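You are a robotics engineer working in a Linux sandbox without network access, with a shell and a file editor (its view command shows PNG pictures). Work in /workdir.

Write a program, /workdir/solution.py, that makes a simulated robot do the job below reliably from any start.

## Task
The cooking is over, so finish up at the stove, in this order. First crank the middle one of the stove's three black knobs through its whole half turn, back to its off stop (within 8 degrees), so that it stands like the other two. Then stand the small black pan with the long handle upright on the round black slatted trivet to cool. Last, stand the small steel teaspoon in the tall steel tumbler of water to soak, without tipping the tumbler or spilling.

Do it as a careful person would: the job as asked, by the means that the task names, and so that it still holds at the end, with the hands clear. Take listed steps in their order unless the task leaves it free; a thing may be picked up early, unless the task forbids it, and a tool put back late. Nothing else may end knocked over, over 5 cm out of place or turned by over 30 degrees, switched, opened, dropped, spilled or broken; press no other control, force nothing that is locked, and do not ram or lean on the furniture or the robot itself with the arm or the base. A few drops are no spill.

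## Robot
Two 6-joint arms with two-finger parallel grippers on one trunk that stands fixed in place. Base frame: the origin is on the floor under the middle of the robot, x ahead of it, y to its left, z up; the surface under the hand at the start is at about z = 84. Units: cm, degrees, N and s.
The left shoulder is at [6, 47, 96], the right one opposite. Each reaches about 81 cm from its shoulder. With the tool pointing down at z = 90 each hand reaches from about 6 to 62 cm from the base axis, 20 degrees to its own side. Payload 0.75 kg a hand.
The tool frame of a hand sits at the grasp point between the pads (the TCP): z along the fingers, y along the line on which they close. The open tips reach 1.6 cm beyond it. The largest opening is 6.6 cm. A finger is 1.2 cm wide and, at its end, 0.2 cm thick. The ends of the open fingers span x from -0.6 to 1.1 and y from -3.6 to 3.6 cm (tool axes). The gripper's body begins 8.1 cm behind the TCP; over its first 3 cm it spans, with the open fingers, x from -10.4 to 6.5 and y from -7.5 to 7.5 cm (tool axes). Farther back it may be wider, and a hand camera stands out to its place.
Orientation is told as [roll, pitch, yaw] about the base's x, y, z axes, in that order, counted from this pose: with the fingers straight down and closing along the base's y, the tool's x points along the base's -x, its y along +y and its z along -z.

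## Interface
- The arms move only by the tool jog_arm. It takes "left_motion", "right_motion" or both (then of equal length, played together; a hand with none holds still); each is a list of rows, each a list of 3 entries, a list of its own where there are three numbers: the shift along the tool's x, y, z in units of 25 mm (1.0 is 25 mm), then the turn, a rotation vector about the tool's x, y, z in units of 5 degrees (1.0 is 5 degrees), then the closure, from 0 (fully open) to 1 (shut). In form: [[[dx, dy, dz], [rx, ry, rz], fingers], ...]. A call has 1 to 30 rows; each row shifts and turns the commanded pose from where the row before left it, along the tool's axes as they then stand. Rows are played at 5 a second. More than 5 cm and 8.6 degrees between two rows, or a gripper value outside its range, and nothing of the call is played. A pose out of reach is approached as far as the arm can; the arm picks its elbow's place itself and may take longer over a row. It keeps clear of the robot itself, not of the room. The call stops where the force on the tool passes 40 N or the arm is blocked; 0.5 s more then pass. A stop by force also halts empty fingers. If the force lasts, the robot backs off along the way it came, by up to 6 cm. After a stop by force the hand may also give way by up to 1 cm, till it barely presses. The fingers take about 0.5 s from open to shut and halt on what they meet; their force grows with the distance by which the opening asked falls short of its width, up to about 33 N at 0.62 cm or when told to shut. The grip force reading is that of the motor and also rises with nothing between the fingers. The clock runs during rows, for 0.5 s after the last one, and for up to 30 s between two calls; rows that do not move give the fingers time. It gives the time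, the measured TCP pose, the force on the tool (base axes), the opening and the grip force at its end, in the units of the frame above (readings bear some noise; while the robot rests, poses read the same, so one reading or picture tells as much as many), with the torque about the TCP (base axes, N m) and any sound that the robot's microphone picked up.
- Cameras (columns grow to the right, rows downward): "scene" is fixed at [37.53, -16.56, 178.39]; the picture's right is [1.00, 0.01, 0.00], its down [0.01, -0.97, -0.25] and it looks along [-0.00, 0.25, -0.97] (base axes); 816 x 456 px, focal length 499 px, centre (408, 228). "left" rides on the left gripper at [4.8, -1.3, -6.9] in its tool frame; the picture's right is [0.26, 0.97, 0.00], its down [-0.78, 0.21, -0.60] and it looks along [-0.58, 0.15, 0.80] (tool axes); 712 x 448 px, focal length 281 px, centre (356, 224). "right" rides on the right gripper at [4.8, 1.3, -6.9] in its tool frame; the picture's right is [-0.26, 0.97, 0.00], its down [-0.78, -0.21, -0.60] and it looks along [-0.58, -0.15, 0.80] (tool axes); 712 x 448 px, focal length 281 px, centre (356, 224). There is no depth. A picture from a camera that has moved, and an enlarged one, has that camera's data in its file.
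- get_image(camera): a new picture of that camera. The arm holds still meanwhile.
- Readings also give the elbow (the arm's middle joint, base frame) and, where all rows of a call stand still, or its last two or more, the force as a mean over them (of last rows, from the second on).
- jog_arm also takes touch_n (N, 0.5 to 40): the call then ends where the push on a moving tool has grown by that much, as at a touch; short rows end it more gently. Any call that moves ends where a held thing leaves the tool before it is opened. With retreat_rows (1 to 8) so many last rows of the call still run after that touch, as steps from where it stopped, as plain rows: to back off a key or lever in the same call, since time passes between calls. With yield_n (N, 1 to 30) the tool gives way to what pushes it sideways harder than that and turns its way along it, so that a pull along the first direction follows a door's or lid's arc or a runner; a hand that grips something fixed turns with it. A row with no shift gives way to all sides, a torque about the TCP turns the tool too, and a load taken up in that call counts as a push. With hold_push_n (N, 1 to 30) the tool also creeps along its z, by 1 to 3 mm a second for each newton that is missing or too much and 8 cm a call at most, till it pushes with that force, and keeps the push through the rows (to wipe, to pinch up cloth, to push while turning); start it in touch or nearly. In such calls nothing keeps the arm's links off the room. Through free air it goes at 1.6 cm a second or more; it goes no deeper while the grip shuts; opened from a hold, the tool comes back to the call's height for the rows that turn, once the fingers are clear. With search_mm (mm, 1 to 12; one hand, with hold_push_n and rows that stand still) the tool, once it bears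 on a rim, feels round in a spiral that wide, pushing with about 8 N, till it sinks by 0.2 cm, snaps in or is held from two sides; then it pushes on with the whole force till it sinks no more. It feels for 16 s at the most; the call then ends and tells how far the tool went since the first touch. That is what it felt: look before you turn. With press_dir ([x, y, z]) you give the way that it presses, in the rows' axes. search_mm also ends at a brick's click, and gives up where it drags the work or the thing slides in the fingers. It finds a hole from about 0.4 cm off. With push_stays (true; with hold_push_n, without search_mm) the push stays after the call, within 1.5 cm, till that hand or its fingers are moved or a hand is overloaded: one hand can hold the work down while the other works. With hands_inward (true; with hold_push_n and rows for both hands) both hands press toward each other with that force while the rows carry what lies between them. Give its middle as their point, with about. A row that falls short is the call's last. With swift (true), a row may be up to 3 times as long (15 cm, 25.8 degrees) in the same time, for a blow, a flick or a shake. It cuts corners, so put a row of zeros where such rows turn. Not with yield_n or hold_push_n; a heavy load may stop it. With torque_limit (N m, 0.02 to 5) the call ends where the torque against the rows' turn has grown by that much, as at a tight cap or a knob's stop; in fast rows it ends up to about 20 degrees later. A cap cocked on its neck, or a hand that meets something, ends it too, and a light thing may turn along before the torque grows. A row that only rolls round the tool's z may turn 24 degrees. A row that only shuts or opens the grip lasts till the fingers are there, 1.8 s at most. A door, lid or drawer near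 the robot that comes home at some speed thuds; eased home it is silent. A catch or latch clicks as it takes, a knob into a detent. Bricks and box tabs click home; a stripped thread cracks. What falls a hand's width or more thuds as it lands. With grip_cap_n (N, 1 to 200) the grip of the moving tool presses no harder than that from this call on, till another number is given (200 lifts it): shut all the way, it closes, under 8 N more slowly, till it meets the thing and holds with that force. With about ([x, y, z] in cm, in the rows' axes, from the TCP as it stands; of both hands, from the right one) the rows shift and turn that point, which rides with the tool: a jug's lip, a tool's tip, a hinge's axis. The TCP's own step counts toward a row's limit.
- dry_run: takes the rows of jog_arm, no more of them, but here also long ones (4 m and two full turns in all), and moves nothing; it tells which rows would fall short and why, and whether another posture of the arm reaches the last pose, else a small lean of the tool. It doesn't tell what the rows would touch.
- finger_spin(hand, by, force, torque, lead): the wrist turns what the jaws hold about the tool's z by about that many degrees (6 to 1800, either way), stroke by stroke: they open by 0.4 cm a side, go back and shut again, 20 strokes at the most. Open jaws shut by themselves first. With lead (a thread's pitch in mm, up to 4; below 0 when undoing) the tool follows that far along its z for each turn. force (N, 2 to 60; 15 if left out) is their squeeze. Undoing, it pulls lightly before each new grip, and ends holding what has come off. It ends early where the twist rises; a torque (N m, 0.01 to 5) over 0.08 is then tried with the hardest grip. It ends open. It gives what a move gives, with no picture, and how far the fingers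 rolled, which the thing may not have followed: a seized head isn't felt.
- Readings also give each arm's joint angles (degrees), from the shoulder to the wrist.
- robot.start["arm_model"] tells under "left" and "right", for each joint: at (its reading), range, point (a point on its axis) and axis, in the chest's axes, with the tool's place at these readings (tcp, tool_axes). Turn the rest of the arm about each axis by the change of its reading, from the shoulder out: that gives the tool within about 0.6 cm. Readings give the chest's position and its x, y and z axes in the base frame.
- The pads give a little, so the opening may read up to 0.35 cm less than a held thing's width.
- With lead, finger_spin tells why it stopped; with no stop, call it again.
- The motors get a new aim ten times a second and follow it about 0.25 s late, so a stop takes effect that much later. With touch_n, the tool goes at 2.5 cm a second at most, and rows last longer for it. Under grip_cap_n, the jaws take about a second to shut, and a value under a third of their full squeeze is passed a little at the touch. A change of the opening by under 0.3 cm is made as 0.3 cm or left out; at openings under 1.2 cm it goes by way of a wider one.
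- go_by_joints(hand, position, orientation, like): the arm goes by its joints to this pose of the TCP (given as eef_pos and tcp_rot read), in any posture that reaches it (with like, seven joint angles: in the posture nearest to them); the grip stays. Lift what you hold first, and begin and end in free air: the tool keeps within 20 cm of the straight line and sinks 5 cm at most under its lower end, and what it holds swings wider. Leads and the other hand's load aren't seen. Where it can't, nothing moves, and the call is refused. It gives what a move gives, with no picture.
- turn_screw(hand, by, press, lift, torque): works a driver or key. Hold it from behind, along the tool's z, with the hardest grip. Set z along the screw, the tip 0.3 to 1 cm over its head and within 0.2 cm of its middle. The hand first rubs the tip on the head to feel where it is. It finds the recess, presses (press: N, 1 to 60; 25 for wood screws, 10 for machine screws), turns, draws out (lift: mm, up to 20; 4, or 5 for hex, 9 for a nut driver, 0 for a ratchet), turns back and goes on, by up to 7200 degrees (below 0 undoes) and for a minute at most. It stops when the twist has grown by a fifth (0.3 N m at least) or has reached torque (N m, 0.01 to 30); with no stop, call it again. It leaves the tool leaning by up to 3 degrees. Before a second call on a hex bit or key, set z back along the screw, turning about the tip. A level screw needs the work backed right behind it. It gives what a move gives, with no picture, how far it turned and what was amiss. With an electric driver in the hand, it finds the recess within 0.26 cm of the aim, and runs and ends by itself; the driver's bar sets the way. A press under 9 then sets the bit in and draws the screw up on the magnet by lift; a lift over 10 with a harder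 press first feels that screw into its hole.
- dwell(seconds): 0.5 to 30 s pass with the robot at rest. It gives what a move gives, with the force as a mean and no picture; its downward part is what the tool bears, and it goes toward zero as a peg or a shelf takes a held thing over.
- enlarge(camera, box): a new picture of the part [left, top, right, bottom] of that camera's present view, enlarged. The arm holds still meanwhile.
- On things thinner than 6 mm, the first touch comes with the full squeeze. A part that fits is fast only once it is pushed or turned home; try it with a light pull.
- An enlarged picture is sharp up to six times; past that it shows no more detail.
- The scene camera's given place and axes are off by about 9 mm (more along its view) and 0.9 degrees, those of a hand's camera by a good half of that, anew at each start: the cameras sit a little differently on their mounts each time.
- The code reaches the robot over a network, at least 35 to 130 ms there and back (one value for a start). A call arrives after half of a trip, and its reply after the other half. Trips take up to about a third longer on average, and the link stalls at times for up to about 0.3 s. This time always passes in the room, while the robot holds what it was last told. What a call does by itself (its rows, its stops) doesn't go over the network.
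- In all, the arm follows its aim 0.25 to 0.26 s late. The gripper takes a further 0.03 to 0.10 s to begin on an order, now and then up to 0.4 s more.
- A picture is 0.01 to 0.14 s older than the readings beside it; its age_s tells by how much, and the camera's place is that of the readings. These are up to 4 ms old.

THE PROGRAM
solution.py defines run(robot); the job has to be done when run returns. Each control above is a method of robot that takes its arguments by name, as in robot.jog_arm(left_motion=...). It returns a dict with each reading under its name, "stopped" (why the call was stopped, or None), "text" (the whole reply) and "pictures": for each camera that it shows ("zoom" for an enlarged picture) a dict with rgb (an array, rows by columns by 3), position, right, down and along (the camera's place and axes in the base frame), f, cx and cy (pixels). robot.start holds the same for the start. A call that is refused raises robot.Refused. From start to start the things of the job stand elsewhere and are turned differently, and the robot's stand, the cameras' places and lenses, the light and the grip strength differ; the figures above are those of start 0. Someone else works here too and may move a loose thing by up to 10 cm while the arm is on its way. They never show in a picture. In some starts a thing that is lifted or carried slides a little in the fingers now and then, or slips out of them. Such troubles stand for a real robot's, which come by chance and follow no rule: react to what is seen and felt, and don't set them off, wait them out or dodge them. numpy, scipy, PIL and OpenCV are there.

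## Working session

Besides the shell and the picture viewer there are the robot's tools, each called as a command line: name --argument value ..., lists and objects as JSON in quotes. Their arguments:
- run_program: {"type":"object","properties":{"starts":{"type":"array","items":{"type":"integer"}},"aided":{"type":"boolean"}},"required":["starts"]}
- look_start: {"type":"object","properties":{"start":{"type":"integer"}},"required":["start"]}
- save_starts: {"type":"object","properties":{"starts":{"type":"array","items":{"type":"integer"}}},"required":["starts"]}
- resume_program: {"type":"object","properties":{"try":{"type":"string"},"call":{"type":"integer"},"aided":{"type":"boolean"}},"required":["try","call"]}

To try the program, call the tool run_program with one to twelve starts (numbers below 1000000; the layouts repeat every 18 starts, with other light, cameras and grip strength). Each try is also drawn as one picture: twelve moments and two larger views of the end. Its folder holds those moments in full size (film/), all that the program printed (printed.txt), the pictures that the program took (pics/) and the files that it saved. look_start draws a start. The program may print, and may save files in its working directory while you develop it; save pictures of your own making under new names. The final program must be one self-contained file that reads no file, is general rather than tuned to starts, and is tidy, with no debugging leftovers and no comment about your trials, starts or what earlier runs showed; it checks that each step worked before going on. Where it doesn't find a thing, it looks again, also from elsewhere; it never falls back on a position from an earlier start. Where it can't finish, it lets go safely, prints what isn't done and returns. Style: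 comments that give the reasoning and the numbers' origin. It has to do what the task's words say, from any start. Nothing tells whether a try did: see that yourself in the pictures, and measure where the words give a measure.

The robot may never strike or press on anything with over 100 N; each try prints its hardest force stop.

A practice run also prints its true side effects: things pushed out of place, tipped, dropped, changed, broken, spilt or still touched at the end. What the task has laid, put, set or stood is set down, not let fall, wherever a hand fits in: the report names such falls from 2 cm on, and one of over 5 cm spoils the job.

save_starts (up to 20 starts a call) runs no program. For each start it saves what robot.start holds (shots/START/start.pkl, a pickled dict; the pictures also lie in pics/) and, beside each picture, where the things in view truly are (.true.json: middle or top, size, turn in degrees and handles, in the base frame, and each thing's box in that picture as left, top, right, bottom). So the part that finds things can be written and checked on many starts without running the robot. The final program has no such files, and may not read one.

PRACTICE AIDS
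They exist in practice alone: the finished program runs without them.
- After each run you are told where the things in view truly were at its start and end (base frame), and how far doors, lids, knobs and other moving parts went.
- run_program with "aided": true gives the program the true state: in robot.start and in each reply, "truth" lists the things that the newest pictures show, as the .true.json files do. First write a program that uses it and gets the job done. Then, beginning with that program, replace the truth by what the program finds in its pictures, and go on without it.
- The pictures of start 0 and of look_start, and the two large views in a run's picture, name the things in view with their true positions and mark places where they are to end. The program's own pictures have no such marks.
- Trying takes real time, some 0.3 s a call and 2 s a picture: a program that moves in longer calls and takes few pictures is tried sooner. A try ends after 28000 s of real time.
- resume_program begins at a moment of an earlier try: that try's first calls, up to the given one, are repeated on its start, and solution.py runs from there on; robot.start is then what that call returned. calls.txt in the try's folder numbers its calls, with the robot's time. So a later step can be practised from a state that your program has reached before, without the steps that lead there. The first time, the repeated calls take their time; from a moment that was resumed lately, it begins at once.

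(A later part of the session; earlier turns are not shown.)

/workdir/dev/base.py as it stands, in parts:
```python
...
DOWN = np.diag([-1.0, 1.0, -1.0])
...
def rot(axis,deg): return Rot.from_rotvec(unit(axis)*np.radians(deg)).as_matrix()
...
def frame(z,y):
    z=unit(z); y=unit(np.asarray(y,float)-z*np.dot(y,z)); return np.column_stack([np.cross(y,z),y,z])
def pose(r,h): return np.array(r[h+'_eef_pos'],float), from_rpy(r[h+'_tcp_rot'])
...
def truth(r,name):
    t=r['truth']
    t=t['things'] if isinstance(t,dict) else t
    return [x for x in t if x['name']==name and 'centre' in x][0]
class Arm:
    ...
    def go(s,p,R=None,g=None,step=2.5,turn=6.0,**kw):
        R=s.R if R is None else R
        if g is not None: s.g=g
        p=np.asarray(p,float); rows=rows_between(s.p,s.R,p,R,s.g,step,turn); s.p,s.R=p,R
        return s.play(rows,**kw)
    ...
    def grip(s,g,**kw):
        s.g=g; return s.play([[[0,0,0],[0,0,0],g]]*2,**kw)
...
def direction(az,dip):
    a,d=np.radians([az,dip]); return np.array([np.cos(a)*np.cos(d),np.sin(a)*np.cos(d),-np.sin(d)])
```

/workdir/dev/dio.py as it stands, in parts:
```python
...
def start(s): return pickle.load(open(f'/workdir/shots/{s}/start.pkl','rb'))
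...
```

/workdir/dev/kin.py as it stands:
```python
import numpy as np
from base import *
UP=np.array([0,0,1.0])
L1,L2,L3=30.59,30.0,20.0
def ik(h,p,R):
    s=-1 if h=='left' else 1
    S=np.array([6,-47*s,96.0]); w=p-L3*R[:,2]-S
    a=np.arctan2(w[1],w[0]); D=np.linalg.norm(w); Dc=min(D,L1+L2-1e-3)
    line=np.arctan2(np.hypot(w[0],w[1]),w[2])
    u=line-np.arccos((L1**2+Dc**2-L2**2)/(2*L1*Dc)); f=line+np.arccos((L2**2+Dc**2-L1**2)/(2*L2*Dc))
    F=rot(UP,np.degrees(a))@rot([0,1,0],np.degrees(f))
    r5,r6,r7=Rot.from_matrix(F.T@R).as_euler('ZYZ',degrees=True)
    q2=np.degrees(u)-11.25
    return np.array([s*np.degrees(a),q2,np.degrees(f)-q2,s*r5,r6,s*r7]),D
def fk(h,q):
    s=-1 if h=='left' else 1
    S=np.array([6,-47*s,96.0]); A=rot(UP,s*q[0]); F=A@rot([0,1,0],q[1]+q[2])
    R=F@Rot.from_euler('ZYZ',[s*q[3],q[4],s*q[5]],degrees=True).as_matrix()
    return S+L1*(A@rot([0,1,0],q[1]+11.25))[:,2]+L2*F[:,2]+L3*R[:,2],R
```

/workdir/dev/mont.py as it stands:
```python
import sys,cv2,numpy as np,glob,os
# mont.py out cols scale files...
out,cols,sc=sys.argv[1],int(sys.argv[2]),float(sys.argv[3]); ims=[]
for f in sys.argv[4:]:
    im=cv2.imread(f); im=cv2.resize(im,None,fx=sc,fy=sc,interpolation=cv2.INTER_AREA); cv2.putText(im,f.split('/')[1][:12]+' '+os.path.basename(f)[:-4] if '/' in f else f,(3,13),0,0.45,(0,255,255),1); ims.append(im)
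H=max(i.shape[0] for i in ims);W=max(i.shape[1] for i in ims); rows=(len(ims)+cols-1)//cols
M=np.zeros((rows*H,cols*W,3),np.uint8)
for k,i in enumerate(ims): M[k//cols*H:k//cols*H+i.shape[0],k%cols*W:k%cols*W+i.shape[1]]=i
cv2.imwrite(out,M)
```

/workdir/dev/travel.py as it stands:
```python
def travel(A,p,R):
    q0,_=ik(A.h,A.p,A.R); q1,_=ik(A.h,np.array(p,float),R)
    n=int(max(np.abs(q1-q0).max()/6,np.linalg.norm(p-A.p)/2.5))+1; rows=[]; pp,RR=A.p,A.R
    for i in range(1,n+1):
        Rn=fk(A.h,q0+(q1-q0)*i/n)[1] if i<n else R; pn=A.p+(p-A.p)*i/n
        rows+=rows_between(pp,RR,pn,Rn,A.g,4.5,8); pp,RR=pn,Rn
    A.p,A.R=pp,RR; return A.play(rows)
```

run_program --starts '[3]' --aided true

```text
start 3: the program ran to its end; ended at 37 s after 38 calls; force stops 0; side effects: none; picture: runs/007_start3/film.png
truly, at the start (base frame, cm): middle gas knob middle [72.7, 12.4, 88.9], turned to 180.0 degrees (shut 0.0, open 180.0); small black tempering pan middle [42.0, -1.7, 87.3], turned -90.0 degrees; trivet top [38.0, 28.0, 85.8], turned -90.0 degrees; teaspoon middle [55.0, -5.0, 84.7], turned -90.0 degrees; tumbler top [44.0, -17.0, 84.4], turned -90.0 degrees; steel tumbler middle [44.0, -17.0, 89.2], turned -90.0 degrees; trivet middle [38.0, 28.0, 84.9], turned -90.0 degrees; lighter plunger middle [60.1, -3.6, 85.0], slid to -0.0 (shut 0.0, open 1.4); steel gas lighter middle [68.0, -5.5, 84.9], turned 166.0 degrees; kitchen scale middle [40.0, -42.0, 84.9], turned -86.0 degrees; right gas knob middle [72.7, 1.2, 88.9], turned to -0.0 degrees (shut 0.0, open 180.0); kitchen scale tare button middle [31.8, -48.1, 85.9], slid to -0.0 (shut 0.0, open 0.2); tall steel besan tin lid middle [65.0, -40.0, 96.5], turned -90.0 degrees
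truly, at the end (base frame, cm): middle gas knob middle [72.7, 12.4, 88.9], turned to 180.0 degrees (shut 0.0, open 180.0); small black tempering pan middle [41.6, 0.5, 87.3], turned -91.0 degrees; trivet top [38.0, 28.0, 85.8], turned -90.0 degrees; teaspoon middle [55.0, -5.0, 84.7], turned -90.0 degrees; tumbler top [44.0, -17.0, 84.4], turned -90.0 degrees; steel tumbler middle [44.0, -17.0, 89.2], turned -90.0 degrees; lighter plunger middle [60.1, -3.6, 85.0], slid to -0.0 (shut 0.0, open 1.4); steel gas lighter middle [68.0, -5.5, 84.9], turned 166.0 degrees; right gas knob middle [72.7, 1.2, 88.9], turned to -0.0 degrees (shut 0.0, open 180.0); trivet middle [38.0, 28.0, 84.9], turned -90.0 degrees; kitchen scale middle [40.0, -42.0, 84.9], turned -86.0 degrees; kitchen scale tare button middle [31.8, -48.1, 85.9], slid to -0.0 (shut 0.0, open 0.2); left gas knob middle [72.7, 23.3, 88.9], turned to -0.0 degrees (shut 0.0, open 180.0); top drawer middle [48.8, 33.5, 72.3], slid to 0.0 (shut 0.0, open 47.5); tall steel besan tin middle [65.0, -40.0, 90.5], turned -90.0 degrees; tall steel besan tin lid middle [65.0, -40.0, 96.5], turned -90.0 degrees
truly, parts that move: middle gas knob turns from 0 (shut) to 180 (open) degrees: 180 at the start, 180 to 180 on the way, 180 at the end; lighter plunger slides from 0 (shut) to 14 (open) mm: -0 at the start, -0 to -0 on the way, -0 at the end; right gas knob turns from 0 (shut) to 180 (open) degrees: -0 at the start, -0 to -0 on the way, -0 at the end; kitchen scale tare button slides from 0 (shut) to 2 (open) mm: -0 at the start, -0 to -0 on the way, -0 at the end; left gas knob turns from 0 (shut) to 180 (open) degrees: -0 at the start, -0 to -0 on the way, -0 at the end; top drawer slides from 0 (shut) to 475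 (open) mm: 0 at the start, 0 to 0 on the way, 0 at the end
84.0, 90.7] 6.59
z1     cz 95.9 err [0.07 0.07 0.23] [-0.  -0.1  0.2] F [-14.9, 25.3, -5.9] pan 0 [84.0, 90.7] 6.59
z1     cz 96.9 err [0.12 0.06 0.18] [ 0.1 -0.2  0.2] F [-15.1, 24.6, -6.0] pan 0 [84.0, 90.7] 6.59
z1     cz 97.9 err [0.1  0.07 0.24] [-0.  -0.2  0.1] F [-15.9, 25.1, -6.2] pan 0 [84.0, 90.7] 6.59
z-1    cz 96.9 err [ 0.11 -0.05  0.37] [ 0.1 -0.2 -0.1] F [3.6, -6.3, 6.4] pan 0 [84.0, 90.7] 6.59
z-1    cz 95.9 err [ 0.09 -0.04 -0.24] [ 0.4  0.2 -0. ] F [7.2, -11.8, 5.8] pan 0 [84.0, 90.7] 6.59
z-1    cz 94.9 err [ 0.08 -0.06 -0.42] [ 0.5  0.3 -0.2] F [7.9, -13.2, 4.6] pan 0 [84.0, 90.7] 6.59
x1     cz 94.9 err [-0.08 -0.04  0.16] [ 0.1 -0.2 -0. ] F [-15.5, 25.0, -5.4] pan 0 [84.0, 90.7] 6.59
x1     cz 94.9 err [-0.12 -0.15  0.24] [-0.  -0.1 -0. ] F [-17.0, 25.3, -4.5] pan 0 [84.0, 90.7] 6.59
x-1    cz 94.9 err [ 0.09  0.02 -2.34] [1.9 1.3 0. ] F [19.6, -30.2, 2.3] pan 0 [84.0, 90.7] 6.59
x-1    cz 94.9 err [ 0.15  0.06 -2.24] [1.9 1.2 0. ] F [18.5, -28.9, 1.4] pan 0 [84.0, 90.7] 6.59
at     cz 89.5 err [-0.02  0.22 -1.32] [1.1 0.6 0.1] F [-5.6, 10.7, -3.8] pan 0 [84.0, 90.7] 6.59
grip   cz 89.5 err [ 0.    0.21 -1.28] [ 1.   0.5 -0. ] F [2.7, -3.5, 0.0] pan 0 [84.0, 90.7] 0.97
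off    cz 90.0 err [-0.33 -0.2  -1.87] [ 1.2  0.8 -0.1] F [13.6, -24.4, 0.2] pan 0 [84.0, 90.7] 0.94
up     cz 91.0 err [-0.43  0.18 -2.86] [ 2.   1.3 -0.2] F [0.1, -2.3, -7.5] pan 0 [84.0, 90.7] 0.94
up     cz 92.0 err [-0.28  0.29 -3.19] [2.2 1.7 0.2] F [-0.9, -1.9, -10.1] pan 3 [83.8, 91.8] 0.94
up     cz 93.0 err [-0.22  0.19 -3.27] [2.3 1.7 0.3] F [1.4, -1.6, -9.9] pan 6 [83.6, 93.2] 0.94
up     cz 94.0 err [-0.21  0.19 -3.34] [2.3 1.8 0.3] F [1.1, -1.9, -11.3] pan 10 [83.5, 94.6] 0.94
up     cz 95.0 err [-0.18  0.18 -3.39] [2.4 1.8 0.4] F [0.2, -1.2, -10.3] pan 14 [83.3, 96.1] 0.94
up     cz 96.0 err [-0.09  0.05 -3.01] [2.2 1.7 0.3] F [0.9, -0.5, -10.5] pan 20 [83.1, 98.2] 0.9
up     cz 97.0 err [-0.07  0.04 -2.88] [2.1 1.7 0.3] F [-0.8, 0.9, -9.2] pan 26 [83.0, 99.9] 0.9
dwell  cz 97.0 err [-0.02 -0.05 -2.53] [1.7 1.5 0.3] F [2.1, -3.8, -7.6] pan 28 [82.9, 100.5] 0.9
level  cz 97.0 err [ 0.1   0.04 -0.16] [0.  0.3 0.2] F [-15.4, 25.0, -8.6] pan 42 [82.3, 104.5] 0.9
y5     cz 97.0 err [-0.1  -0.28 -2.16] [1.8 1.3 0. ] F [14.8, -24.1, 0.4] pan 31 [82.8, 101.2] 0.9
y-4    cz 97.0 err [ 0.15  0.15 -0.15] [0.3 0.4 0.1] F [-14.9, 25.0, -8.4] pan 43 [82.3, 104.6] 0.86
down   cz 90.0 err [-0.05  0.01 -1.97] [ 2.2  0.6 -0.6] F [14.1, -22.5, -1.1] pan 1 [83.9, 91.2] 0.86
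```

```bash
cd /workdir; d=$(ls -d runs/* | tail -1); head -n 14 $d/printed.txt | cut -c1-170
```

```text
hi     cz 102.9 err [-0.11  0.33  0.16] [ 0.4  0.2 -0. ] F [-13.8, 21.1, -6.9] pan 0 [84.0, 90.7] 6.59
down   cz 94.9 err [0.02 0.11 0.59] [-0.1 -0.   0.1] F [-1.8, 3.0, 3.7] pan 0 [84.0, 90.7] 6.59
wait   cz 94.9 err [0.05 0.07 0.55] [-0.1 -0.1  0.1] F [0.6, 0.5, 4.2] pan 0 [84.0, 90.7] 6.59
z1     cz 95.9 err [0.07 0.07 0.23] [-0.  -0.1  0.2] F [-14.9, 25.3, -5.9] pan 0 [84.0, 90.7] 6.59
z1     cz 96.9 err [0.12 0.06 0.18] [ 0.1 -0.2  0.2] F [-15.1, 24.6, -6.0] pan 0 [84.0, 90.7] 6.59
z1     cz 97.9 err [0.1  0.07 0.24] [-0.  -0.2  0.1] F [-15.9, 25.1, -6.2] pan 0 [84.0, 90.7] 6.59
z-1    cz 96.9 err [ 0.11 -0.05  0.37] [ 0.1 -0.2 -0.1] F [3.6, -6.3, 6.4] pan 0 [84.0, 90.7] 6.59
z-1    cz 95.9 err [ 0.09 -0.04 -0.24] [ 0.4  0.2 -0. ] F [7.2, -11.8, 5.8] pan 0 [84.0, 90.7] 6.59
z-1    cz 94.9 err [ 0.08 -0.06 -0.42] [ 0.5  0.3 -0.2] F [7.9, -13.2, 4.6] pan 0 [84.0, 90.7] 6.59
x1     cz 94.9 err [-0.08 -0.04  0.16] [ 0.1 -0.2 -0. ] F [-15.5, 25.0, -5.4] pan 0 [84.0, 90.7] 6.59
x1     cz 94.9 err [-0.12 -0.15  0.24] [-0.  -0.1 -0. ] F [-17.0, 25.3, -4.5] pan 0 [84.0, 90.7] 6.59
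x-1    cz 94.9 err [ 0.09  0.02 -2.34] [1.9 1.3 0. ] F [19.6, -30.2, 2.3] pan 0 [84.0, 90.7] 6.59
x-1    cz 94.9 err [ 0.15  0.06 -2.24] [1.9 1.2 0. ] F [18.5, -28.9, 1.4] pan 0 [84.0, 90.7] 6.59
at     cz 89.5 err [-0.02  0.22 -1.32] [1.1 0.6 0.1] F [-5.6, 10.7, -3.8] pan 0 [84.0, 90.7] 6.59
```

```bash
cd /workdir
cat > dev/e6.py <<'E'
def run(robot):
    np.set_printoptions(precision=2,suppress=True)
    A=Arm(robot,'left'); B=Arm(robot,'right'); log=[]
    def T(n):
        t=truth(A.r,n); return np.array(t['centre']),t
    def rec(tag): log.append((tag,ik('left',A.p,A.R)[0],ik('left',*pose(A.r,'left'))[0],A.r['left_joint angles'],A.r['left_ft_force'],A.r['t']))
    def settle(p,R,n=3):
        for i in range(n):
            m,M=pose(A.r,'left'); A.go(A.p+p-m,R@M.T@A.R); rec('settle')
    def rep(tag):
        p,R=pose(A.r,'left'); t=T('small black tempering pan')[1]
        print(f"{tag:6s}",p,'err',p-A.p,'pan',t['centre'],t['yaw'],t['tilt'],t['foot_top_z'],A.r['left_finger_gap'],A.r['left_gripper_force'])
    B.go([16,-20,108],DOWN); robot.get_image(camera='scene')
    rng=np.random.default_rng(0)
    for tag,p,R in (('a',[38,20,102],rot([1,0,0],-20)@DOWN),('b',[62,14,100],frame(direction(-10,30),[0,1,0]))):
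        travel(A,np.array(p,float),R); q0=ik('left',A.p,A.R)[0]; rec('tr')
        for i in range(22):
            q=q0+rng.uniform(-1,1,6)*(3 if i<14 else 1); A.go(*fk('left',q)); rec(tag)
        for i in range(3): A.grip(0); rec('wait')
    A.go([50,14,104])
    def trial(tag,gp,R,op=0.3):
        A.g=op; travel(A,gp+[0,0,11],R); robot.get_image(camera='scene'); A.grip(op); d=T('small black tempering pan')[0]-pan; d[2]=0; gp=gp+d
        settle(gp-4*R[:,2],R,2); settle(gp,R,2); rep(tag); A.grip(1); rep('grip'); robot.get_image(camera='left')
        settle(gp+[0,1,2],R,2); rep('up2'); settle(gp+[0,1,5],R,2); rep('up5'); robot.get_image(camera='left'); A.r=robot.dwell(seconds=5); rep('dwell')
        settle(gp+[0,1,0.2],R,2); A.grip(op); rep('open'); A.go(A.p-4*R[:,2]+[0,0,1]); A.go(A.p+[0,0,8])
    pan,_=T('small black tempering pan')
    R=rot([0,1,0],-10)@rot([1,0,0],-28)@frame([0,0,-1],[1,0,0]); trial('deep',pan+[0,-4.8,1.5]+1.8*R[:,2],R,0.45)
    pan,_=T('small black tempering pan'); c=pan+[0,5.9,0]; c[2]=84
    o=direction(110,0); R=frame(-o*np.sin(0.3)-UP*np.cos(0.3),o); print(ik('left',c+o*5.9+[0,0,3],R)); trial('rim',c+o*5.9+[0,0,3.0],R,0.45)
    pickle.dump(log,open('log.pkl','wb'))
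E
(cat dev/base.py; tail -n +3 dev/kin.py; cat dev/travel.py dev/e6.py) > solution.py
```

```text
(no output)
```

run_program --starts '[3]' --aided true

```text
start 3: the program ran to its end; ended at 110 s after 95 calls; force stops 0; side effects: none; picture: runs/008_start3/film.png
truly, at the start (base frame, cm): middle gas knob middle [72.7, 12.4, 88.9], turned to 180.0 degrees (shut 0.0, open 180.0); small black tempering pan middle [42.0, -1.7, 87.3], turned -90.0 degrees; trivet top [38.0, 28.0, 85.8], turned -90.0 degrees; teaspoon middle [55.0, -5.0, 84.7], turned -90.0 degrees; tumbler top [44.0, -17.0, 84.4], turned -90.0 degrees; steel tumbler middle [44.0, -17.0, 89.2], turned -90.0 degrees; trivet middle [38.0, 28.0, 84.9], turned -90.0 degrees; lighter plunger middle [60.1, -3.6, 85.0], slid to -0.0 (shut 0.0, open 1.4); steel gas lighter middle [68.0, -5.5, 84.9], turned 166.0 degrees; kitchen scale middle [40.0, -42.0, 84.9], turned -86.0 degrees; right gas knob middle [72.7, 1.2, 88.9], turned to -0.0 degrees (shut 0.0, open 180.0); kitchen scale tare button middle [31.8, -48.1, 85.9], slid to -0.0 (shut 0.0, open 0.2); tall steel besan tin lid middle [65.0, -40.0, 96.5], turned -90.0 degrees
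truly, at the end (base frame, cm): middle gas knob middle [72.7, 12.4, 88.9], turned to 180.0 degrees (shut 0.0, open 180.0); small black tempering pan middle [44.0, -0.2, 87.3], turned -79.0 degrees; trivet top [38.0, 28.0, 85.8], turned -90.0 degrees; teaspoon middle [55.0, -5.0, 84.7], turned -90.0 degrees; tumbler top [44.0, -17.0, 84.4], turned -90.0 degrees; trivet middle [38.0, 28.0, 84.9], turned -90.0 degrees; lighter plunger middle [60.1, -3.6, 85.0], slid to -0.0 (shut 0.0, open 1.4); steel tumbler middle [44.0, -17.0, 89.2], turned -90.0 degrees; top drawer middle [48.8, 33.5, 72.3], slid to 0.0 (shut 0.0, open 47.5); steel gas lighter middle [68.0, -5.5, 84.9], turned 166.0 degrees; left gas knob middle [72.7, 23.3, 88.9], turned to -0.0 degrees (shut 0.0, open 180.0); right gas knob middle [72.7, 1.2, 88.9], turned to -0.0 degrees (shut 0.0, open 180.0); kitchen scale tare button middle [31.8, -48.1, 85.9], slid to -0.0 (shut 0.0, open 0.2); kitchen scale middle [40.0, -42.0, 84.9], turned -86.0 degrees; pot tongs handle middle [66.0, 40.9, 85.3], turned to -6.0 degrees (shut -6.0, open 35.0); steel pot tongs middle [63.6, 42.2, 85.6], turned 151.0 degrees
truly, parts that move: middle gas knob turns from 0 (shut) to 180 (open) degrees: 180 at the start, 180 to 180 on the way, 180 at the end; lighter plunger slides from 0 (shut) to 14 (open) mm: -0 at the start, -0 to -0 on the way, -0 at the end; right gas knob turns from 0 (shut) to 180 (open) degrees: -0 at the start, -0 to -0 on the way, -0 at the end; kitchen scale tare button slides from 0 (shut) to 2 (open) mm: -0 at the start, -0 to -0 on the way, -0 at the end; left gas knob turns from 0 (shut) to 180 (open) degrees: -0 at the start, -0 to -0 on the way, -0 at the end; pot tongs handle turns from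 -6 (shut) to 35 (open) degrees: -6 at the start, -6 to -6 on the way, -6 at the end; top drawer slides from 0 (shut) to 475 (open) mm: 0 at the start, 0 to 0 on the way, 0 at the end
deep   [42.41 -7.36 87.39] err [0.09 0.34 0.15] pan [42.0, -1.7, 87.3] -90.0 0 [84.0, 90.7] 3.59 0.1
grip   [42.38 -7.39 87.36] err [0.06 0.31 0.12] pan [42.2, -1.8, 87.4] -88.0 0 [84.0, 90.7] 0.82 32.9
up2    [42.2  -6.15 88.16] err [-0.36  0.16 -3.08] pan [42.0, -0.7, 87.9] -88.0 3 [83.8, 91.9] 0.82 33.5
up5    [42.52 -6.29 92.41] err [-0.02  0.42 -3.32] pan [42.5, -1.6, 90.7] -90.0 21 [83.1, 98.3] 0.78 32.8
dwell  [42.51 -6.38 92.82] err [-0.03  0.33 -2.91] pan [42.5, -1.8, 91.0] -90.0 23 [83.1, 98.9] 0.78 33.1
open   [42.12 -6.42 87.95] err [-0.1  -0.06  0.59] pan [42.1, -1.0, 87.3] -88.0 0 [84.0, 90.7] 3.67 0.2
(array([44.04, 25.47, 93.25, 10.32, 46.21, 57.87]), np.float64(45.72901743812918))
rim    [40.06 10.47 86.74] err [0.1  0.17 0.25] pan [42.1, -1.0, 87.3] -88.0 0 [84.0, 90.7] 3.67 0.1
grip   [39.99 10.28 86.79] err [ 0.03 -0.02  0.3 ] pan [44.1, -0.7, 87.5] -77.0 1 [83.9, 91.0] 0.35 33.4
up2    [40.01 11.59 88.87] err [-0.22  0.15 -1.87] pan [43.7, 0.6, 87.0] -79.0 12 [81.0, 93.0] 0.94 5.8
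up5    [40.15 11.54 91.94] err [-0.2   0.45 -2.39] pan [44.0, 0.6, 93.7] -78.0 7 [88.7, 98.6] 0.23 32.9
dwell  [40.17 11.43 92.21] err [-0.18  0.34 -2.12] pan [44.0, 0.4, 94.0] -78.0 7 [89.0, 99.0] 0.23 33.4
open   [40.11 11.26 87.03] err [ 0.11 -0.08  0.3 ] pan [44.0, -0.2, 87.3] -79.0 0 [84.0, 90.7] 3.67 0.0
```

```bash
cd /workdir; d=$(ls -d runs/* | tail -1); ls $d; python3 -c "
import pickle,numpy as np
np.set_printoptions(precision=2,suppress=True,linewidth=200,sign=' ',floatmode='fixed')
L=pickle.load(open('$d/log.pkl','rb')); pq=None
for t,c,m,j,F,tt in L[:12]+L[26:53]:
    if pq is not None: print(t.ljust(4),'dq',m-pq,'off',c-m)
    pq=m
"
```

```text
calls.txt
film
film.png
log.pkl
pics
printed.txt
solution.py
a    dq [ 0.41 -1.45 -1.90 -2.52  1.45  2.39] off [ 0.39 -1.51  0.09 -0.42 -0.43  0.02]
a    dq [ 0.03  0.58  2.40  4.92 -0.04 -5.21] off [ 0.18  0.67  0.71  0.17 -0.37 -0.24]
a    dq [ 1.28 -2.01  1.04 -3.75  0.06  2.54] off [ 0.40 -1.50  0.79 -0.65 -0.15  0.45]
a    dq [-2.82  0.25 -3.07 -0.71 -0.88  0.64] off [-0.13  0.58 -0.35 -0.24 -0.43  0.45]
a    dq [ 1.30  0.10  4.74  4.92 -0.16  0.10] off [ 0.46  0.25  0.72 -0.02 -0.18  0.37]
a    dq [ 0.58  0.05 -4.10 -1.02 -0.82 -1.74] off [ 0.32  0.23 -0.35 -0.56 -0.32  0.07]
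a    dq [-0.94  2.44  4.25 -2.13  0.14 -0.25] off [ 0.05  0.79  0.20 -0.61 -0.19  0.39]
a    dq [ 0.34 -0.93 -3.04  2.69 -1.59  2.02] off [ 0.36 -1.58 -0.02 -0.11 -0.66  0.17]
a    dq [-2.60  0.65  1.97 -3.40  3.08 -3.28] off [-0.10  0.74  0.38 -0.61  0.15  0.06]
a    dq [ 0.97 -2.07 -1.19  2.92 -3.29 -0.22] off [ 0.44 -1.28 -0.45 -0.19 -0.44  0.24]
a    dq [ 0.50  0.01 -2.09 -0.92  0.05  3.39] off [ 0.35 -1.01 -0.52 -0.56 -0.08  0.57]
tr   dq [  6.56  26.65 -16.00 -75.37 -40.73  45.03] off [-0.25  0.59 -0.53 -1.11 -0.71  0.56]
b    dq [ 1.59  0.54 -1.50 -1.01  1.40  1.10] off [ 0.02  0.42 -0.30 -0.63 -0.20  0.22]
b    dq [ 0.76 -0.02  1.04  0.26 -0.09 -2.01] off [ 0.16 -0.71  0.25  0.20  0.07 -0.66]
b    dq [-2.91  2.14 -2.65  2.23 -1.96  2.72] off [-0.25  0.39 -0.16 -0.66 -0.57  0.72]
b    dq [-2.51 -0.85 -0.03 -1.01 -1.23 -0.34] off [-0.11 -2.03  0.08 -0.67 -0.19  0.30]
b    dq [ 5.17 -1.47  4.41 -3.47  0.18 -1.38] off [ 0.31 -1.99  0.39 -0.76  0.28  0.04]
b    dq [-2.28  2.51  0.13  1.02 -0.41  2.68] off [-0.13  0.59 -0.28 -0.29  0.02 -0.04]
b    dq [ 2.12 -0.43 -2.40  4.31  0.40 -4.57] off [ 0.10 -1.77 -0.47 -0.48 -0.10  0.45]
b    dq [-0.00 -0.07  1.30 -0.37  3.05  3.70] off [ 0.09  0.11  0.17 -0.32  0.50  0.14]
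b    dq [-0.01 -1.64 -2.00 -1.90 -0.50 -2.70] off [-0.01 -1.64 -0.98 -0.16 -0.27 -0.65]
b    dq [-2.91  1.95  1.31 -0.08 -3.60  1.25] off [ 0.10  0.39  0.22 -0.62  0.21  0.25]
b    dq [ 0.45 -2.26  2.02  0.31 -0.92  0.79] off [ 0.42 -2.28  0.72 -0.97  0.00  0.94]
b    dq [ 2.77  0.31 -2.87 -2.62  3.50 -2.56] off [ 0.39  0.41 -0.38 -0.65  0.50  0.03]
b    dq [-1.83  0.48  2.71 -1.24 -0.21  3.41] off [-0.19 -0.00  0.76 -0.10 -0.32 -0.08]
b    dq [-2.38 -0.04 -4.55  4.10 -2.37 -2.06] off [-0.21 -1.25 -0.08 -0.28 -0.42 -0.12]
b    dq [ 2.35  0.00  2.78 -0.32  2.63 -0.67] off [ 0.12 -0.64  0.59 -0.79  0.25  0.44]
b    dq [-1.28  0.02  0.08 -0.28 -0.11  0.13] off [-0.20 -1.46  0.42 -0.77 -0.47  0.38]
b    dq [ 0.87 -0.02 -0.02 -0.74 -0.22  1.61] off [ 0.14 -0.95  0.12 -0.38 -0.23  0.02]
b    dq [-0.83  0.05 -0.64  0.35 -0.08  0.43] off [-0.19 -0.47 -0.26 -0.03 -0.18 -0.01]
b    dq [-0.07  0.00  0.34  0.15  0.25 -1.38] off [ 0.05  0.29  0.61 -0.83  0.21  0.60]
b    dq [ 0.89  0.02 -0.02 -0.07 -0.43  0.35] off [ 0.11  0.17 -0.85 -0.06 -0.22 -0.30]
b    dq [ 0.46 -0.01 -0.03 -0.40  0.24 -0.80] off [ 0.33 -0.09  0.02 -0.49  0.53  0.02]
b    dq [-0.10 -0.00  0.56 -0.49  0.24  0.48] off [-0.15 -0.07  0.09 -0.20  0.13 -0.19]
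wait dq [-0.04  0.00  0.01  0.20  0.01 -0.23] off [-0.11 -0.07  0.08 -0.40  0.12  0.04]
wait dq [-0.00 -0.03  0.13 -0.15 -0.06  0.17] off [-0.11 -0.04 -0.05 -0.25  0.18 -0.13]
wait dq [ 0.03  0.04 -0.01 -0.12  0.10  0.13] off [-0.14 -0.08 -0.03 -0.13  0.08 -0.26]
settle dq [  14.68   13.36  -18.11   69.69   22.25 -118.51] off [-0.19 -2.25  0.57  0.49 -0.51 -0.26]
```

```bash
cd /workdir
cp runs/008_start3/log.pkl tmp/log3.pkl
python3 - <<'E'
s=open('/workdir/dev/e6.py').read()
s=s.replace("for i in range(22):","for i in range(10):").replace("    pan,_=T('small black tempering pan')\n    R=rot([0,1,0],-10)@rot([1,0,0],-28)@frame([0,0,-1],[1,0,0]); trial('deep',pan+[0,-4.8,1.5]+1.8*R[:,2],R,0.45)",
"""    pan,_=T('small black tempering pan')
    R=rot([0,1,0],-10)@rot([1,0,0],-28)@frame([0,0,-1],[1,0,0]); trial('deep',pan+[0,-4.8,1.5]+1.8*R[:,2],R,0.45)
    pan,_=T('small black tempering pan')
    R=rot([0,1,0],-25)@rot([1,0,0],-5)@frame([0,0,-1],[-1,0,0]); trial('neck',pan+[0,-1.9,0.7]+1.0*R[:,2],R,0.45)""")
s=s.replace("rep('up2'); ","").replace("rep(tag); A.grip(1); rep('grip')","A.grip(1); rep(tag)").replace("rep('open'); ","")
open('/workdir/dev/e6.py','w').write(s)
E
(cat dev/base.py; tail -n +3 dev/kin.py; cat dev/travel.py dev/e6.py) > solution.py
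```

```text
(no output)
```

run_program --starts '[1,9]' --aided true

```text
start 1: the program ran to its end; ended at 114 s after 92 calls; force stops 0; side effects: none; picture: runs/009_start1/film.png
truly, at the start (base frame, cm): middle gas knob middle [72.7, 17.4, 88.9], turned to 180.0 degrees (shut 0.0, open 180.0); small black tempering pan middle [42.0, 3.2, 87.3], turned -90.0 degrees; trivet top [38.0, 33.0, 85.8], turned -90.0 degrees; teaspoon middle [55.0, 0.0, 84.7], turned -90.0 degrees; trivet middle [38.0, 33.0, 84.9], turned -90.0 degrees; steel tumbler middle [44.0, -12.0, 89.2], turned -90.0 degrees; lighter plunger middle [60.1, 1.4, 85.0], slid to -0.0 (shut 0.0, open 1.4); left gas knob middle [72.7, 28.3, 88.9], turned to -0.0 degrees (shut 0.0, open 180.0); kitchen scale middle [40.0, -37.0, 84.9], turned -86.0 degrees; steel gas lighter middle [68.0, -0.5, 84.9], turned 166.0 degrees; right gas knob middle [72.7, 6.2, 88.9], turned to -0.0 degrees (shut 0.0, open 180.0); kitchen scale tare button middle [31.8, -43.1, 85.9], slid to -0.0 (shut 0.0, open 0.2); pot tongs handle middle [66.0, 45.9, 85.3], turned to -6.0 degrees (shut -6.0, open 35.0); steel pot tongs middle [63.6, 47.2, 85.6], turned 151.0 degrees
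truly, at the end (base frame, cm): middle gas knob middle [72.7, 17.4, 88.9], turned to 180.0 degrees (shut 0.0, open 180.0); small black tempering pan middle [36.9, 6.1, 87.3], turned -136.0 degrees; trivet top [38.0, 33.0, 85.8], turned -90.0 degrees; teaspoon middle [55.0, 0.0, 84.7], turned -90.0 degrees; tumbler top [44.0, -12.0, 84.4], turned -90.0 degrees; trivet middle [38.0, 33.0, 84.9], turned -90.0 degrees; lighter plunger middle [60.1, 1.4, 85.0], slid to -0.0 (shut 0.0, open 1.4); steel tumbler middle [44.0, -12.0, 89.2], turned -90.0 degrees; top drawer middle [48.8, 38.5, 72.3], slid to 0.0 (shut 0.0, open 47.5); steel gas lighter middle [68.0, -0.5, 84.9], turned 166.0 degrees; kitchen scale tare button middle [31.8, -43.1, 85.9], slid to -0.0 (shut 0.0, open 0.2); left gas knob middle [72.7, 28.3, 88.9], turned to -0.0 degrees (shut 0.0, open 180.0); right gas knob middle [72.7, 6.2, 88.9], turned to -0.0 degrees (shut 0.0, open 180.0); kitchen scale middle [40.0, -37.0, 84.9], turned -86.0 degrees; pot tongs handle middle [66.0, 45.9, 85.3], turned to -6.0 degrees (shut -6.0, open 35.0); steel pot tongs middle [63.6, 47.2, 85.6], turned 151.0 degrees
truly, parts that move: middle gas knob turns from 0 (shut) to 180 (open) degrees: 180 at the start, 180 to 180 on the way, 180 at the end; lighter plunger slides from 0 (shut) to 14 (open) mm: -0 at the start, -0 to -0 on the way, -0 at the end; left gas knob turns from 0 (shut) to 180 (open) degrees: -0 at the start, -0 to -0 on the way, -0 at the end; right gas knob turns from 0 (shut) to 180 (open) degrees: -0 at the start, -0 to -0 on the way, -0 at the end; kitchen scale tare button slides from 0 (shut) to 2 (open) mm: -0 at the start, -0 to -0 on the way, -0 at the end; pot tongs handle turns from -6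 (shut) to 35 (open) degrees: -6 at the start, -6 to -6 on the way, -6 at the end; left cupboard door turns from 0 (shut) to 108 (open) degrees: 0 at the start, 0 to 0 on the way, 0 at the end; top drawer slides from 0 (shut) to 475 (open) mm: 0 at the start, 0 to 0 on the way, 0 at the end
deep   [42.37 -2.58 87.19] err [0.04 0.2  0.33] pan [41.8, 3.2, 87.3] -93.0 0 [84.0, 90.7] 0.71 31.5
up5    [42.32 -1.43 92.23] err [-0.1   0.37 -3.15] pan [42.0, 3.4, 90.5] -96.0 19 [83.2, 97.8] 0.71 30.5
dwell  [42.33 -1.53 92.62] err [-0.09  0.27 -2.76] pan [42.1, 3.2, 90.7] -96.0 21 [83.1, 98.3] 0.71 30.7
neck   [42.16  2.12 86.87] err [-0.1   0.14  0.19] pan [41.3, 4.2, 87.3] -98.0 0 [83.9, 90.8] 0.69 31.4
up5    [42.2   3.14 92.37] err [-0.06  0.26 -2.53] pan [42.3, 4.2, 90.6] -108.0 20 [83.1, 98.1] 0.99 0.6
dwell  [42.16  3.07 92.66] err [-0.1   0.19 -2.24] pan [42.6, 3.8, 90.8] -113.0 21 [83.1, 98.5] 0.81 31.1
(array([ 38.3 ,  19.63, 102.94,  13.05,  43.44,  49.91]), np.float64(42.21024084619471))
rim    [40.14 16.01 86.71] err [ 0.13 -0.    0.53] pan [37.6, 5.1, 87.8] -130.0 3 [83.7, 91.8] 0.56 31.0
up5    [40.15 17.11 91.94] err [-0.38  0.51 -2.03] pan [37.3, 6.4, 93.1] -132.0 7 [88.7, 97.6] 0.41 30.8
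dwell  [40.26 16.99 92.25] err [-0.27  0.39 -1.72] pan [37.4, 6.3, 93.4] -132.0 8 [89.0, 97.9] 0.41 30.3

start 9: the program ran to its end; ended at 117 s after 92 calls; force stops 0; side effects: none; picture: runs/009_start9/film.png
truly, at the start (base frame, cm): middle gas knob middle [72.7, 12.4, 88.9], turned to 180.0 degrees (shut 0.0, open 180.0); small black tempering pan middle [42.0, -1.7, 87.3], turned -90.0 degrees; trivet top [38.0, 28.0, 85.8], turned -90.0 degrees; teaspoon middle [55.0, -5.0, 84.7], turned -90.0 degrees; trivet middle [38.0, 28.0, 84.9], turned -90.0 degrees; steel tumbler middle [44.0, -17.0, 89.2], turned -90.0 degrees; lighter plunger middle [60.1, -3.6, 85.0], slid to -0.0 (shut 0.0, open 1.4); kitchen scale middle [40.0, -42.0, 84.9], turned -86.0 degrees; pot tongs handle middle [66.0, 40.9, 85.3], turned to -6.0 degrees (shut -6.0, open 35.0); steel pot tongs middle [63.6, 42.2, 85.6], turned 151.0 degrees; left gas knob middle [72.7, 23.3, 88.9], turned to -0.0 degrees (shut 0.0, open 180.0); steel gas lighter middle [68.0, -5.5, 84.9], turned 166.0 degrees; kitchen scale tare button middle [31.8, -48.1, 85.9], slid to -0.0 (shut 0.0, open 0.2); tall steel besan tin lid middle [65.0, -40.0, 96.5], turned -90.0 degrees; right gas knob middle [72.7, 1.2, 88.9], turned to -0.0 degrees (shut 0.0, open 180.0); tall steel besan tin middle [65.0, -40.0, 90.5], turned -90.0 degrees
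truly, at the end (base frame, cm): middle gas knob middle [72.7, 12.4, 88.9], turned to 180.0 degrees (shut 0.0, open 180.0); small black tempering pan middle [52.6, 2.2, 87.3], turned -78.0 degrees; trivet top [38.0, 28.0, 85.8], turned -90.0 degrees; teaspoon middle [55.0, -5.0, 84.7], turned -90.0 degrees; tumbler top [44.0, -17.0, 84.4], turned -91.0 degrees; trivet middle [38.0, 28.0, 84.9], turned -90.0 degrees; lighter plunger middle [60.1, -3.6, 85.0], slid to -0.0 (shut 0.0, open 1.4); left gas knob middle [72.7, 23.3, 88.9], turned to -0.0 degrees (shut 0.0, open 180.0); right gas knob middle [72.7, 1.2, 88.9], turned to -0.0 degrees (shut 0.0, open 180.0); steel gas lighter middle [68.0, -5.5, 84.9], turned 166.0 degrees; top drawer middle [48.8, 33.5, 72.3], slid to 0.0 (shut 0.0, open 47.5); steel tumbler middle [44.0, -17.0, 89.2], turned -91.0 degrees; pot tongs handle middle [66.0, 40.9, 85.3], turned to -6.0 degrees (shut -6.0, open 35.0); steel pot tongs middle [63.6, 42.2, 85.6], turned 151.0 degrees; kitchen scale tare button middle [31.8, -48.1, 85.9], slid to -0.0 (shut 0.0, open 0.2); kitchen scale middle [40.0, -42.0, 84.9], turned -86.0 degrees
truly, parts that move: middle gas knob turns from 0 (shut) to 180 (open) degrees: 180 at the start, 180 to 180 on the way, 180 at the end; lighter plunger slides from 0 (shut) to 14 (open) mm: -0 at the start, -0 to -0 on the way, -0 at the end; pot tongs handle turns from -6 (shut) to 35 (open) degrees: -6 at the start, -6 to -6 on the way, -6 at the end; left gas knob turns from 0 (shut) to 180 (open) degrees: -0 at the start, -0 to -0 on the way, -0 at the end; kitchen scale tare button slides from 0 (shut) to 2 (open) mm: -0 at the start, -0 to -0 on the way, -0 at the end; right gas knob turns from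 0 (shut) to 180 (open) degrees: -0 at the start, -0 to -0 on the way, -0 at the end; top drawer slides from 0 (shut) to 475 (open) mm: 0 at the start, 0 to 0 on the way, 0 at the end
deep   [42.3  -7.66 87.28] err [-0.11 -0.16  0.03] pan [42.3, -1.8, 87.3] -88.0 0 [84.0, 90.7] 0.78 33.2
up5    [42.44 -6.27 92.2 ] err [ 0.03  0.45 -3.94] pan [42.6, -1.2, 90.6] -90.0 20 [83.1, 98.1] 0.78 33.0
dwell  [42.45 -6.39 92.78] err [ 0.04  0.33 -3.36] pan [42.6, -1.5, 91.0] -90.0 23 [83.1, 98.8] 0.76 32.8
neck   [43.08 -3.1  87.2 ] err [ 0.04 -0.1   0.15] pan [51.0, 0.7, 87.3] -87.0 0 [84.0, 90.7] 0.0 23.1
up5    [42.97 -1.89 92.19] err [ 0.09  0.24 -2.78] pan [51.0, 0.7, 87.3] -87.0 0 [84.0, 90.7] 0.0 23.4
dwell  [43.   -1.95 92.66] err [ 0.12  0.18 -2.31] pan [51.0, 0.7, 87.3] -87.0 0 [84.0, 90.7] 0.0 23.0
(array([35.58, 35.72, 75.31, 11.73, 55.22, 50.03]), np.float64(51.366482200976435))
rim    [48.75 11.77 86.72] err [-0.15 -0.35  0.43] pan [52.6, 0.8, 87.3] -78.0 0 [83.9, 90.8] 0.39 33.3
up5    [48.99 13.29 91.96] err [-0.41  0.46 -2.83] pan [52.7, 2.3, 92.5] -78.0 1 [88.9, 96.0] 0.39 33.4
dwell  [49.1  13.16 92.33] err [-0.3   0.33 -2.46] pan [52.8, 2.2, 92.9] -78.0 1 [89.4, 96.4] 0.39 33.0
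```

```bash
cd /workdir
ls runs/008_start3/pics/*left.png runs/009_start9/pics/*left.png | tr '\n' ' '; python3 dev/mont.py tmp/m.png 3 0.8 $(ls runs/008_start3/pics/*left.png | tail -2) $(ls runs/008_start3/pics/*scene.png | tail -1) $(ls runs/009_start9/pics/*left.png | tail -2) runs/009_start9/film/11*
```

```text
runs/008_start3/pics/000_left.png runs/008_start3/pics/075_left.png runs/008_start3/pics/080_left.png runs/008_start3/pics/098_left.png runs/008_start3/pics/103_left.png runs/009_start9/pics/000_left.png runs/009_start9/pics/047_left.png runs/009_start9/pics/052_left.png runs/009_start9/pics/073_left.png runs/009_start9/pics/079_left.png runs/009_start9/pics/097_left.png runs/009_start9/pics/102_left.png 
```

View /workdir/tmp/m.png

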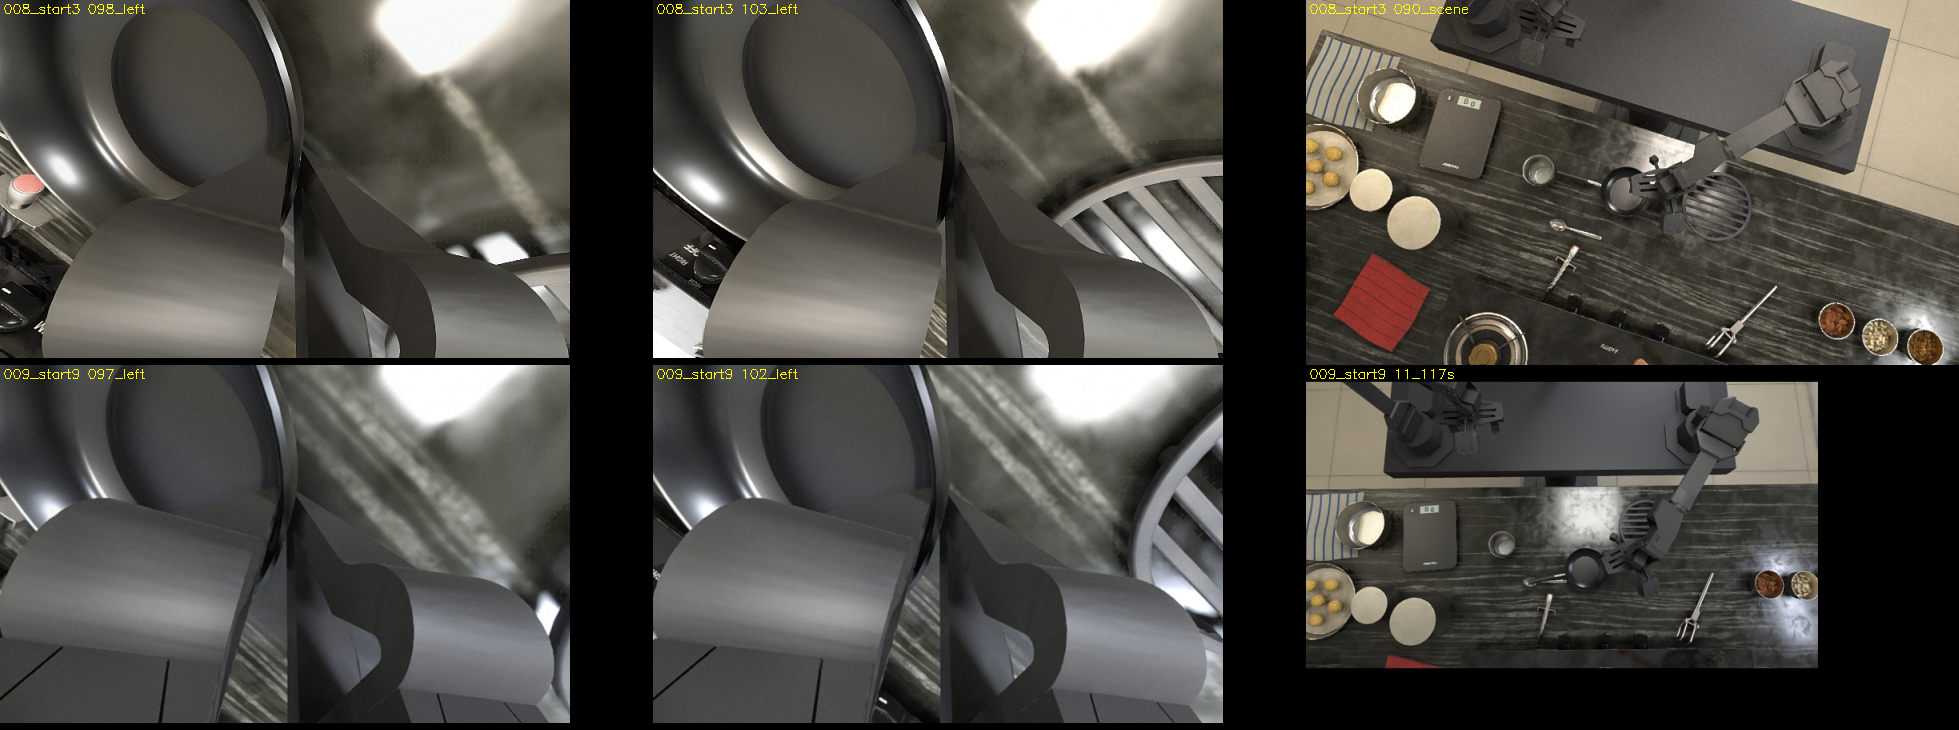

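```bash
cd /workdir
cat > tmp/fing.py <<'E'
import sys; sys.path.insert(0,'dev')
from base import *; from dio import loadpic,save
from scipy.optimize import least_squares
from scipy.ndimage import map_coordinates, distance_transform_edt as edt
np.set_printoptions(precision=3,suppress=True)
D='runs/005_start0/pics/'
S={'left':[('005_left','006_zoom',6.59),('008_left','009_zoom',4.29),('011_left','012_zoom',2.0)],'right':[('020_right','021_zoom',6.59),('024_right','025_zoom',4.29),('027_right','028_zoom',2.0)]}
NOM={'left':([4.8,-1.3,-6.9],[0.26,0.97,0],[-0.58,0.15,0.8]),'right':([4.8,1.3,-6.9],[-0.26,0.97,0],[-0.58,-0.15,0.8])}
import pickle
# exact nominal mounts from start readings
M={}
for h in S:
    P=[];Rs=[]
    for s in range(18):
        d=pickle.load(open(f'shots/{s}/start.pkl','rb')); p,R=pose(d,h); c=d['pictures'][h]
        P.append(R.T@(c['position']-p)); Rs.append(R.T@np.column_stack([c['right'],c['down'],c['along']]))
    print(h,np.mean(P,0),np.std(P,0),'\n',np.mean(Rs,0),np.std(Rs,0).max()); M[h]=(np.mean(P,0),np.mean(Rs,0))
E
python3 tmp/fing.py
```

```text
left [ 4.734 -1.261 -6.855] [0.151 0.04  0.197] 
 [[ 0.256 -0.776 -0.577]
 [ 0.967  0.205  0.153]
 [ 0.    -0.597  0.802]] 0.0011422961262000147
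right [ 4.786  1.289 -6.886] [0.07  0.065 0.021] 
 [[-0.256 -0.775 -0.577]
 [ 0.967 -0.205 -0.153]
 [ 0.    -0.597  0.802]] 0.0009647236997131973
```

```bash
cd /workdir; cat >> tmp/fing.py <<'E'
for s in range(18):
    d=pickle.load(open(f'shots/{s}/start.pkl','rb')); print(s,*[pose(d,h)[1].T@(d['pictures'][h]['position']-pose(d,h)[0]) for h in S])
E
python3 tmp/fing.py | tail -18
python3 - <<'E'
import cv2,numpy as np
ims=[]
for s in (0,1,2,4,5,6,7,8,10):
    im=cv2.imread(f'/workdir/shots/{s}/pics/000_left.png'); im=(255*(im/255.)**0.6).astype(np.uint8)
    for x in range(0,712,50):
        for y in range(0,448,50): cv2.circle(im,(x,y),1,(0,255,255),-1)
    ims.append(im[100:300,180:520])
cv2.imwrite('/workdir/tmp/m.png',np.vstack([np.hstack(ims[i*3:i*3+3]) for i in range(3)]))
E
```

```text
0 [ 4.78  -1.298 -6.942] [ 4.808  1.348 -6.891]
1 [ 4.756 -1.29  -6.936] [ 4.807  1.369 -6.918]
2 [ 4.758 -1.282 -6.936] [ 4.776  1.348 -6.88 ]
3 [ 4.738 -1.252 -6.916] [ 4.826  1.248 -6.878]
4 [ 4.796 -1.238 -6.918] [ 4.686  1.21  -6.916]
5 [ 4.778 -1.282 -6.936] [ 4.736  1.308 -6.889]
6 [ 4.756 -1.252 -6.904] [ 4.82   1.178 -6.881]
7 [ 4.786 -1.266 -6.91 ] [ 4.686  1.316 -6.912]
8 [ 4.15  -1.124 -6.088] [ 4.748  1.358 -6.882]
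9 [ 4.748 -1.272 -6.926] [ 4.908  1.298 -6.84 ]
10 [ 4.736 -1.288 -6.919] [ 4.86   1.238 -6.911]
11 [ 4.798 -1.272 -6.926] [ 4.684  1.276 -6.879]
12 [ 4.724 -1.292 -6.922] [ 4.898  1.296 -6.882]
13 [ 4.79  -1.252 -6.917] [ 4.704  1.356 -6.88 ]
14 [ 4.917 -1.263 -6.795] [ 4.786  1.146 -6.869]
15 [ 4.784 -1.308 -6.917] [ 4.728  1.306 -6.883]
16 [ 4.77  -1.258 -6.922] [ 4.834  1.238 -6.907]
17 [ 4.636 -1.22  -6.661] [ 4.845  1.367 -6.851]
```

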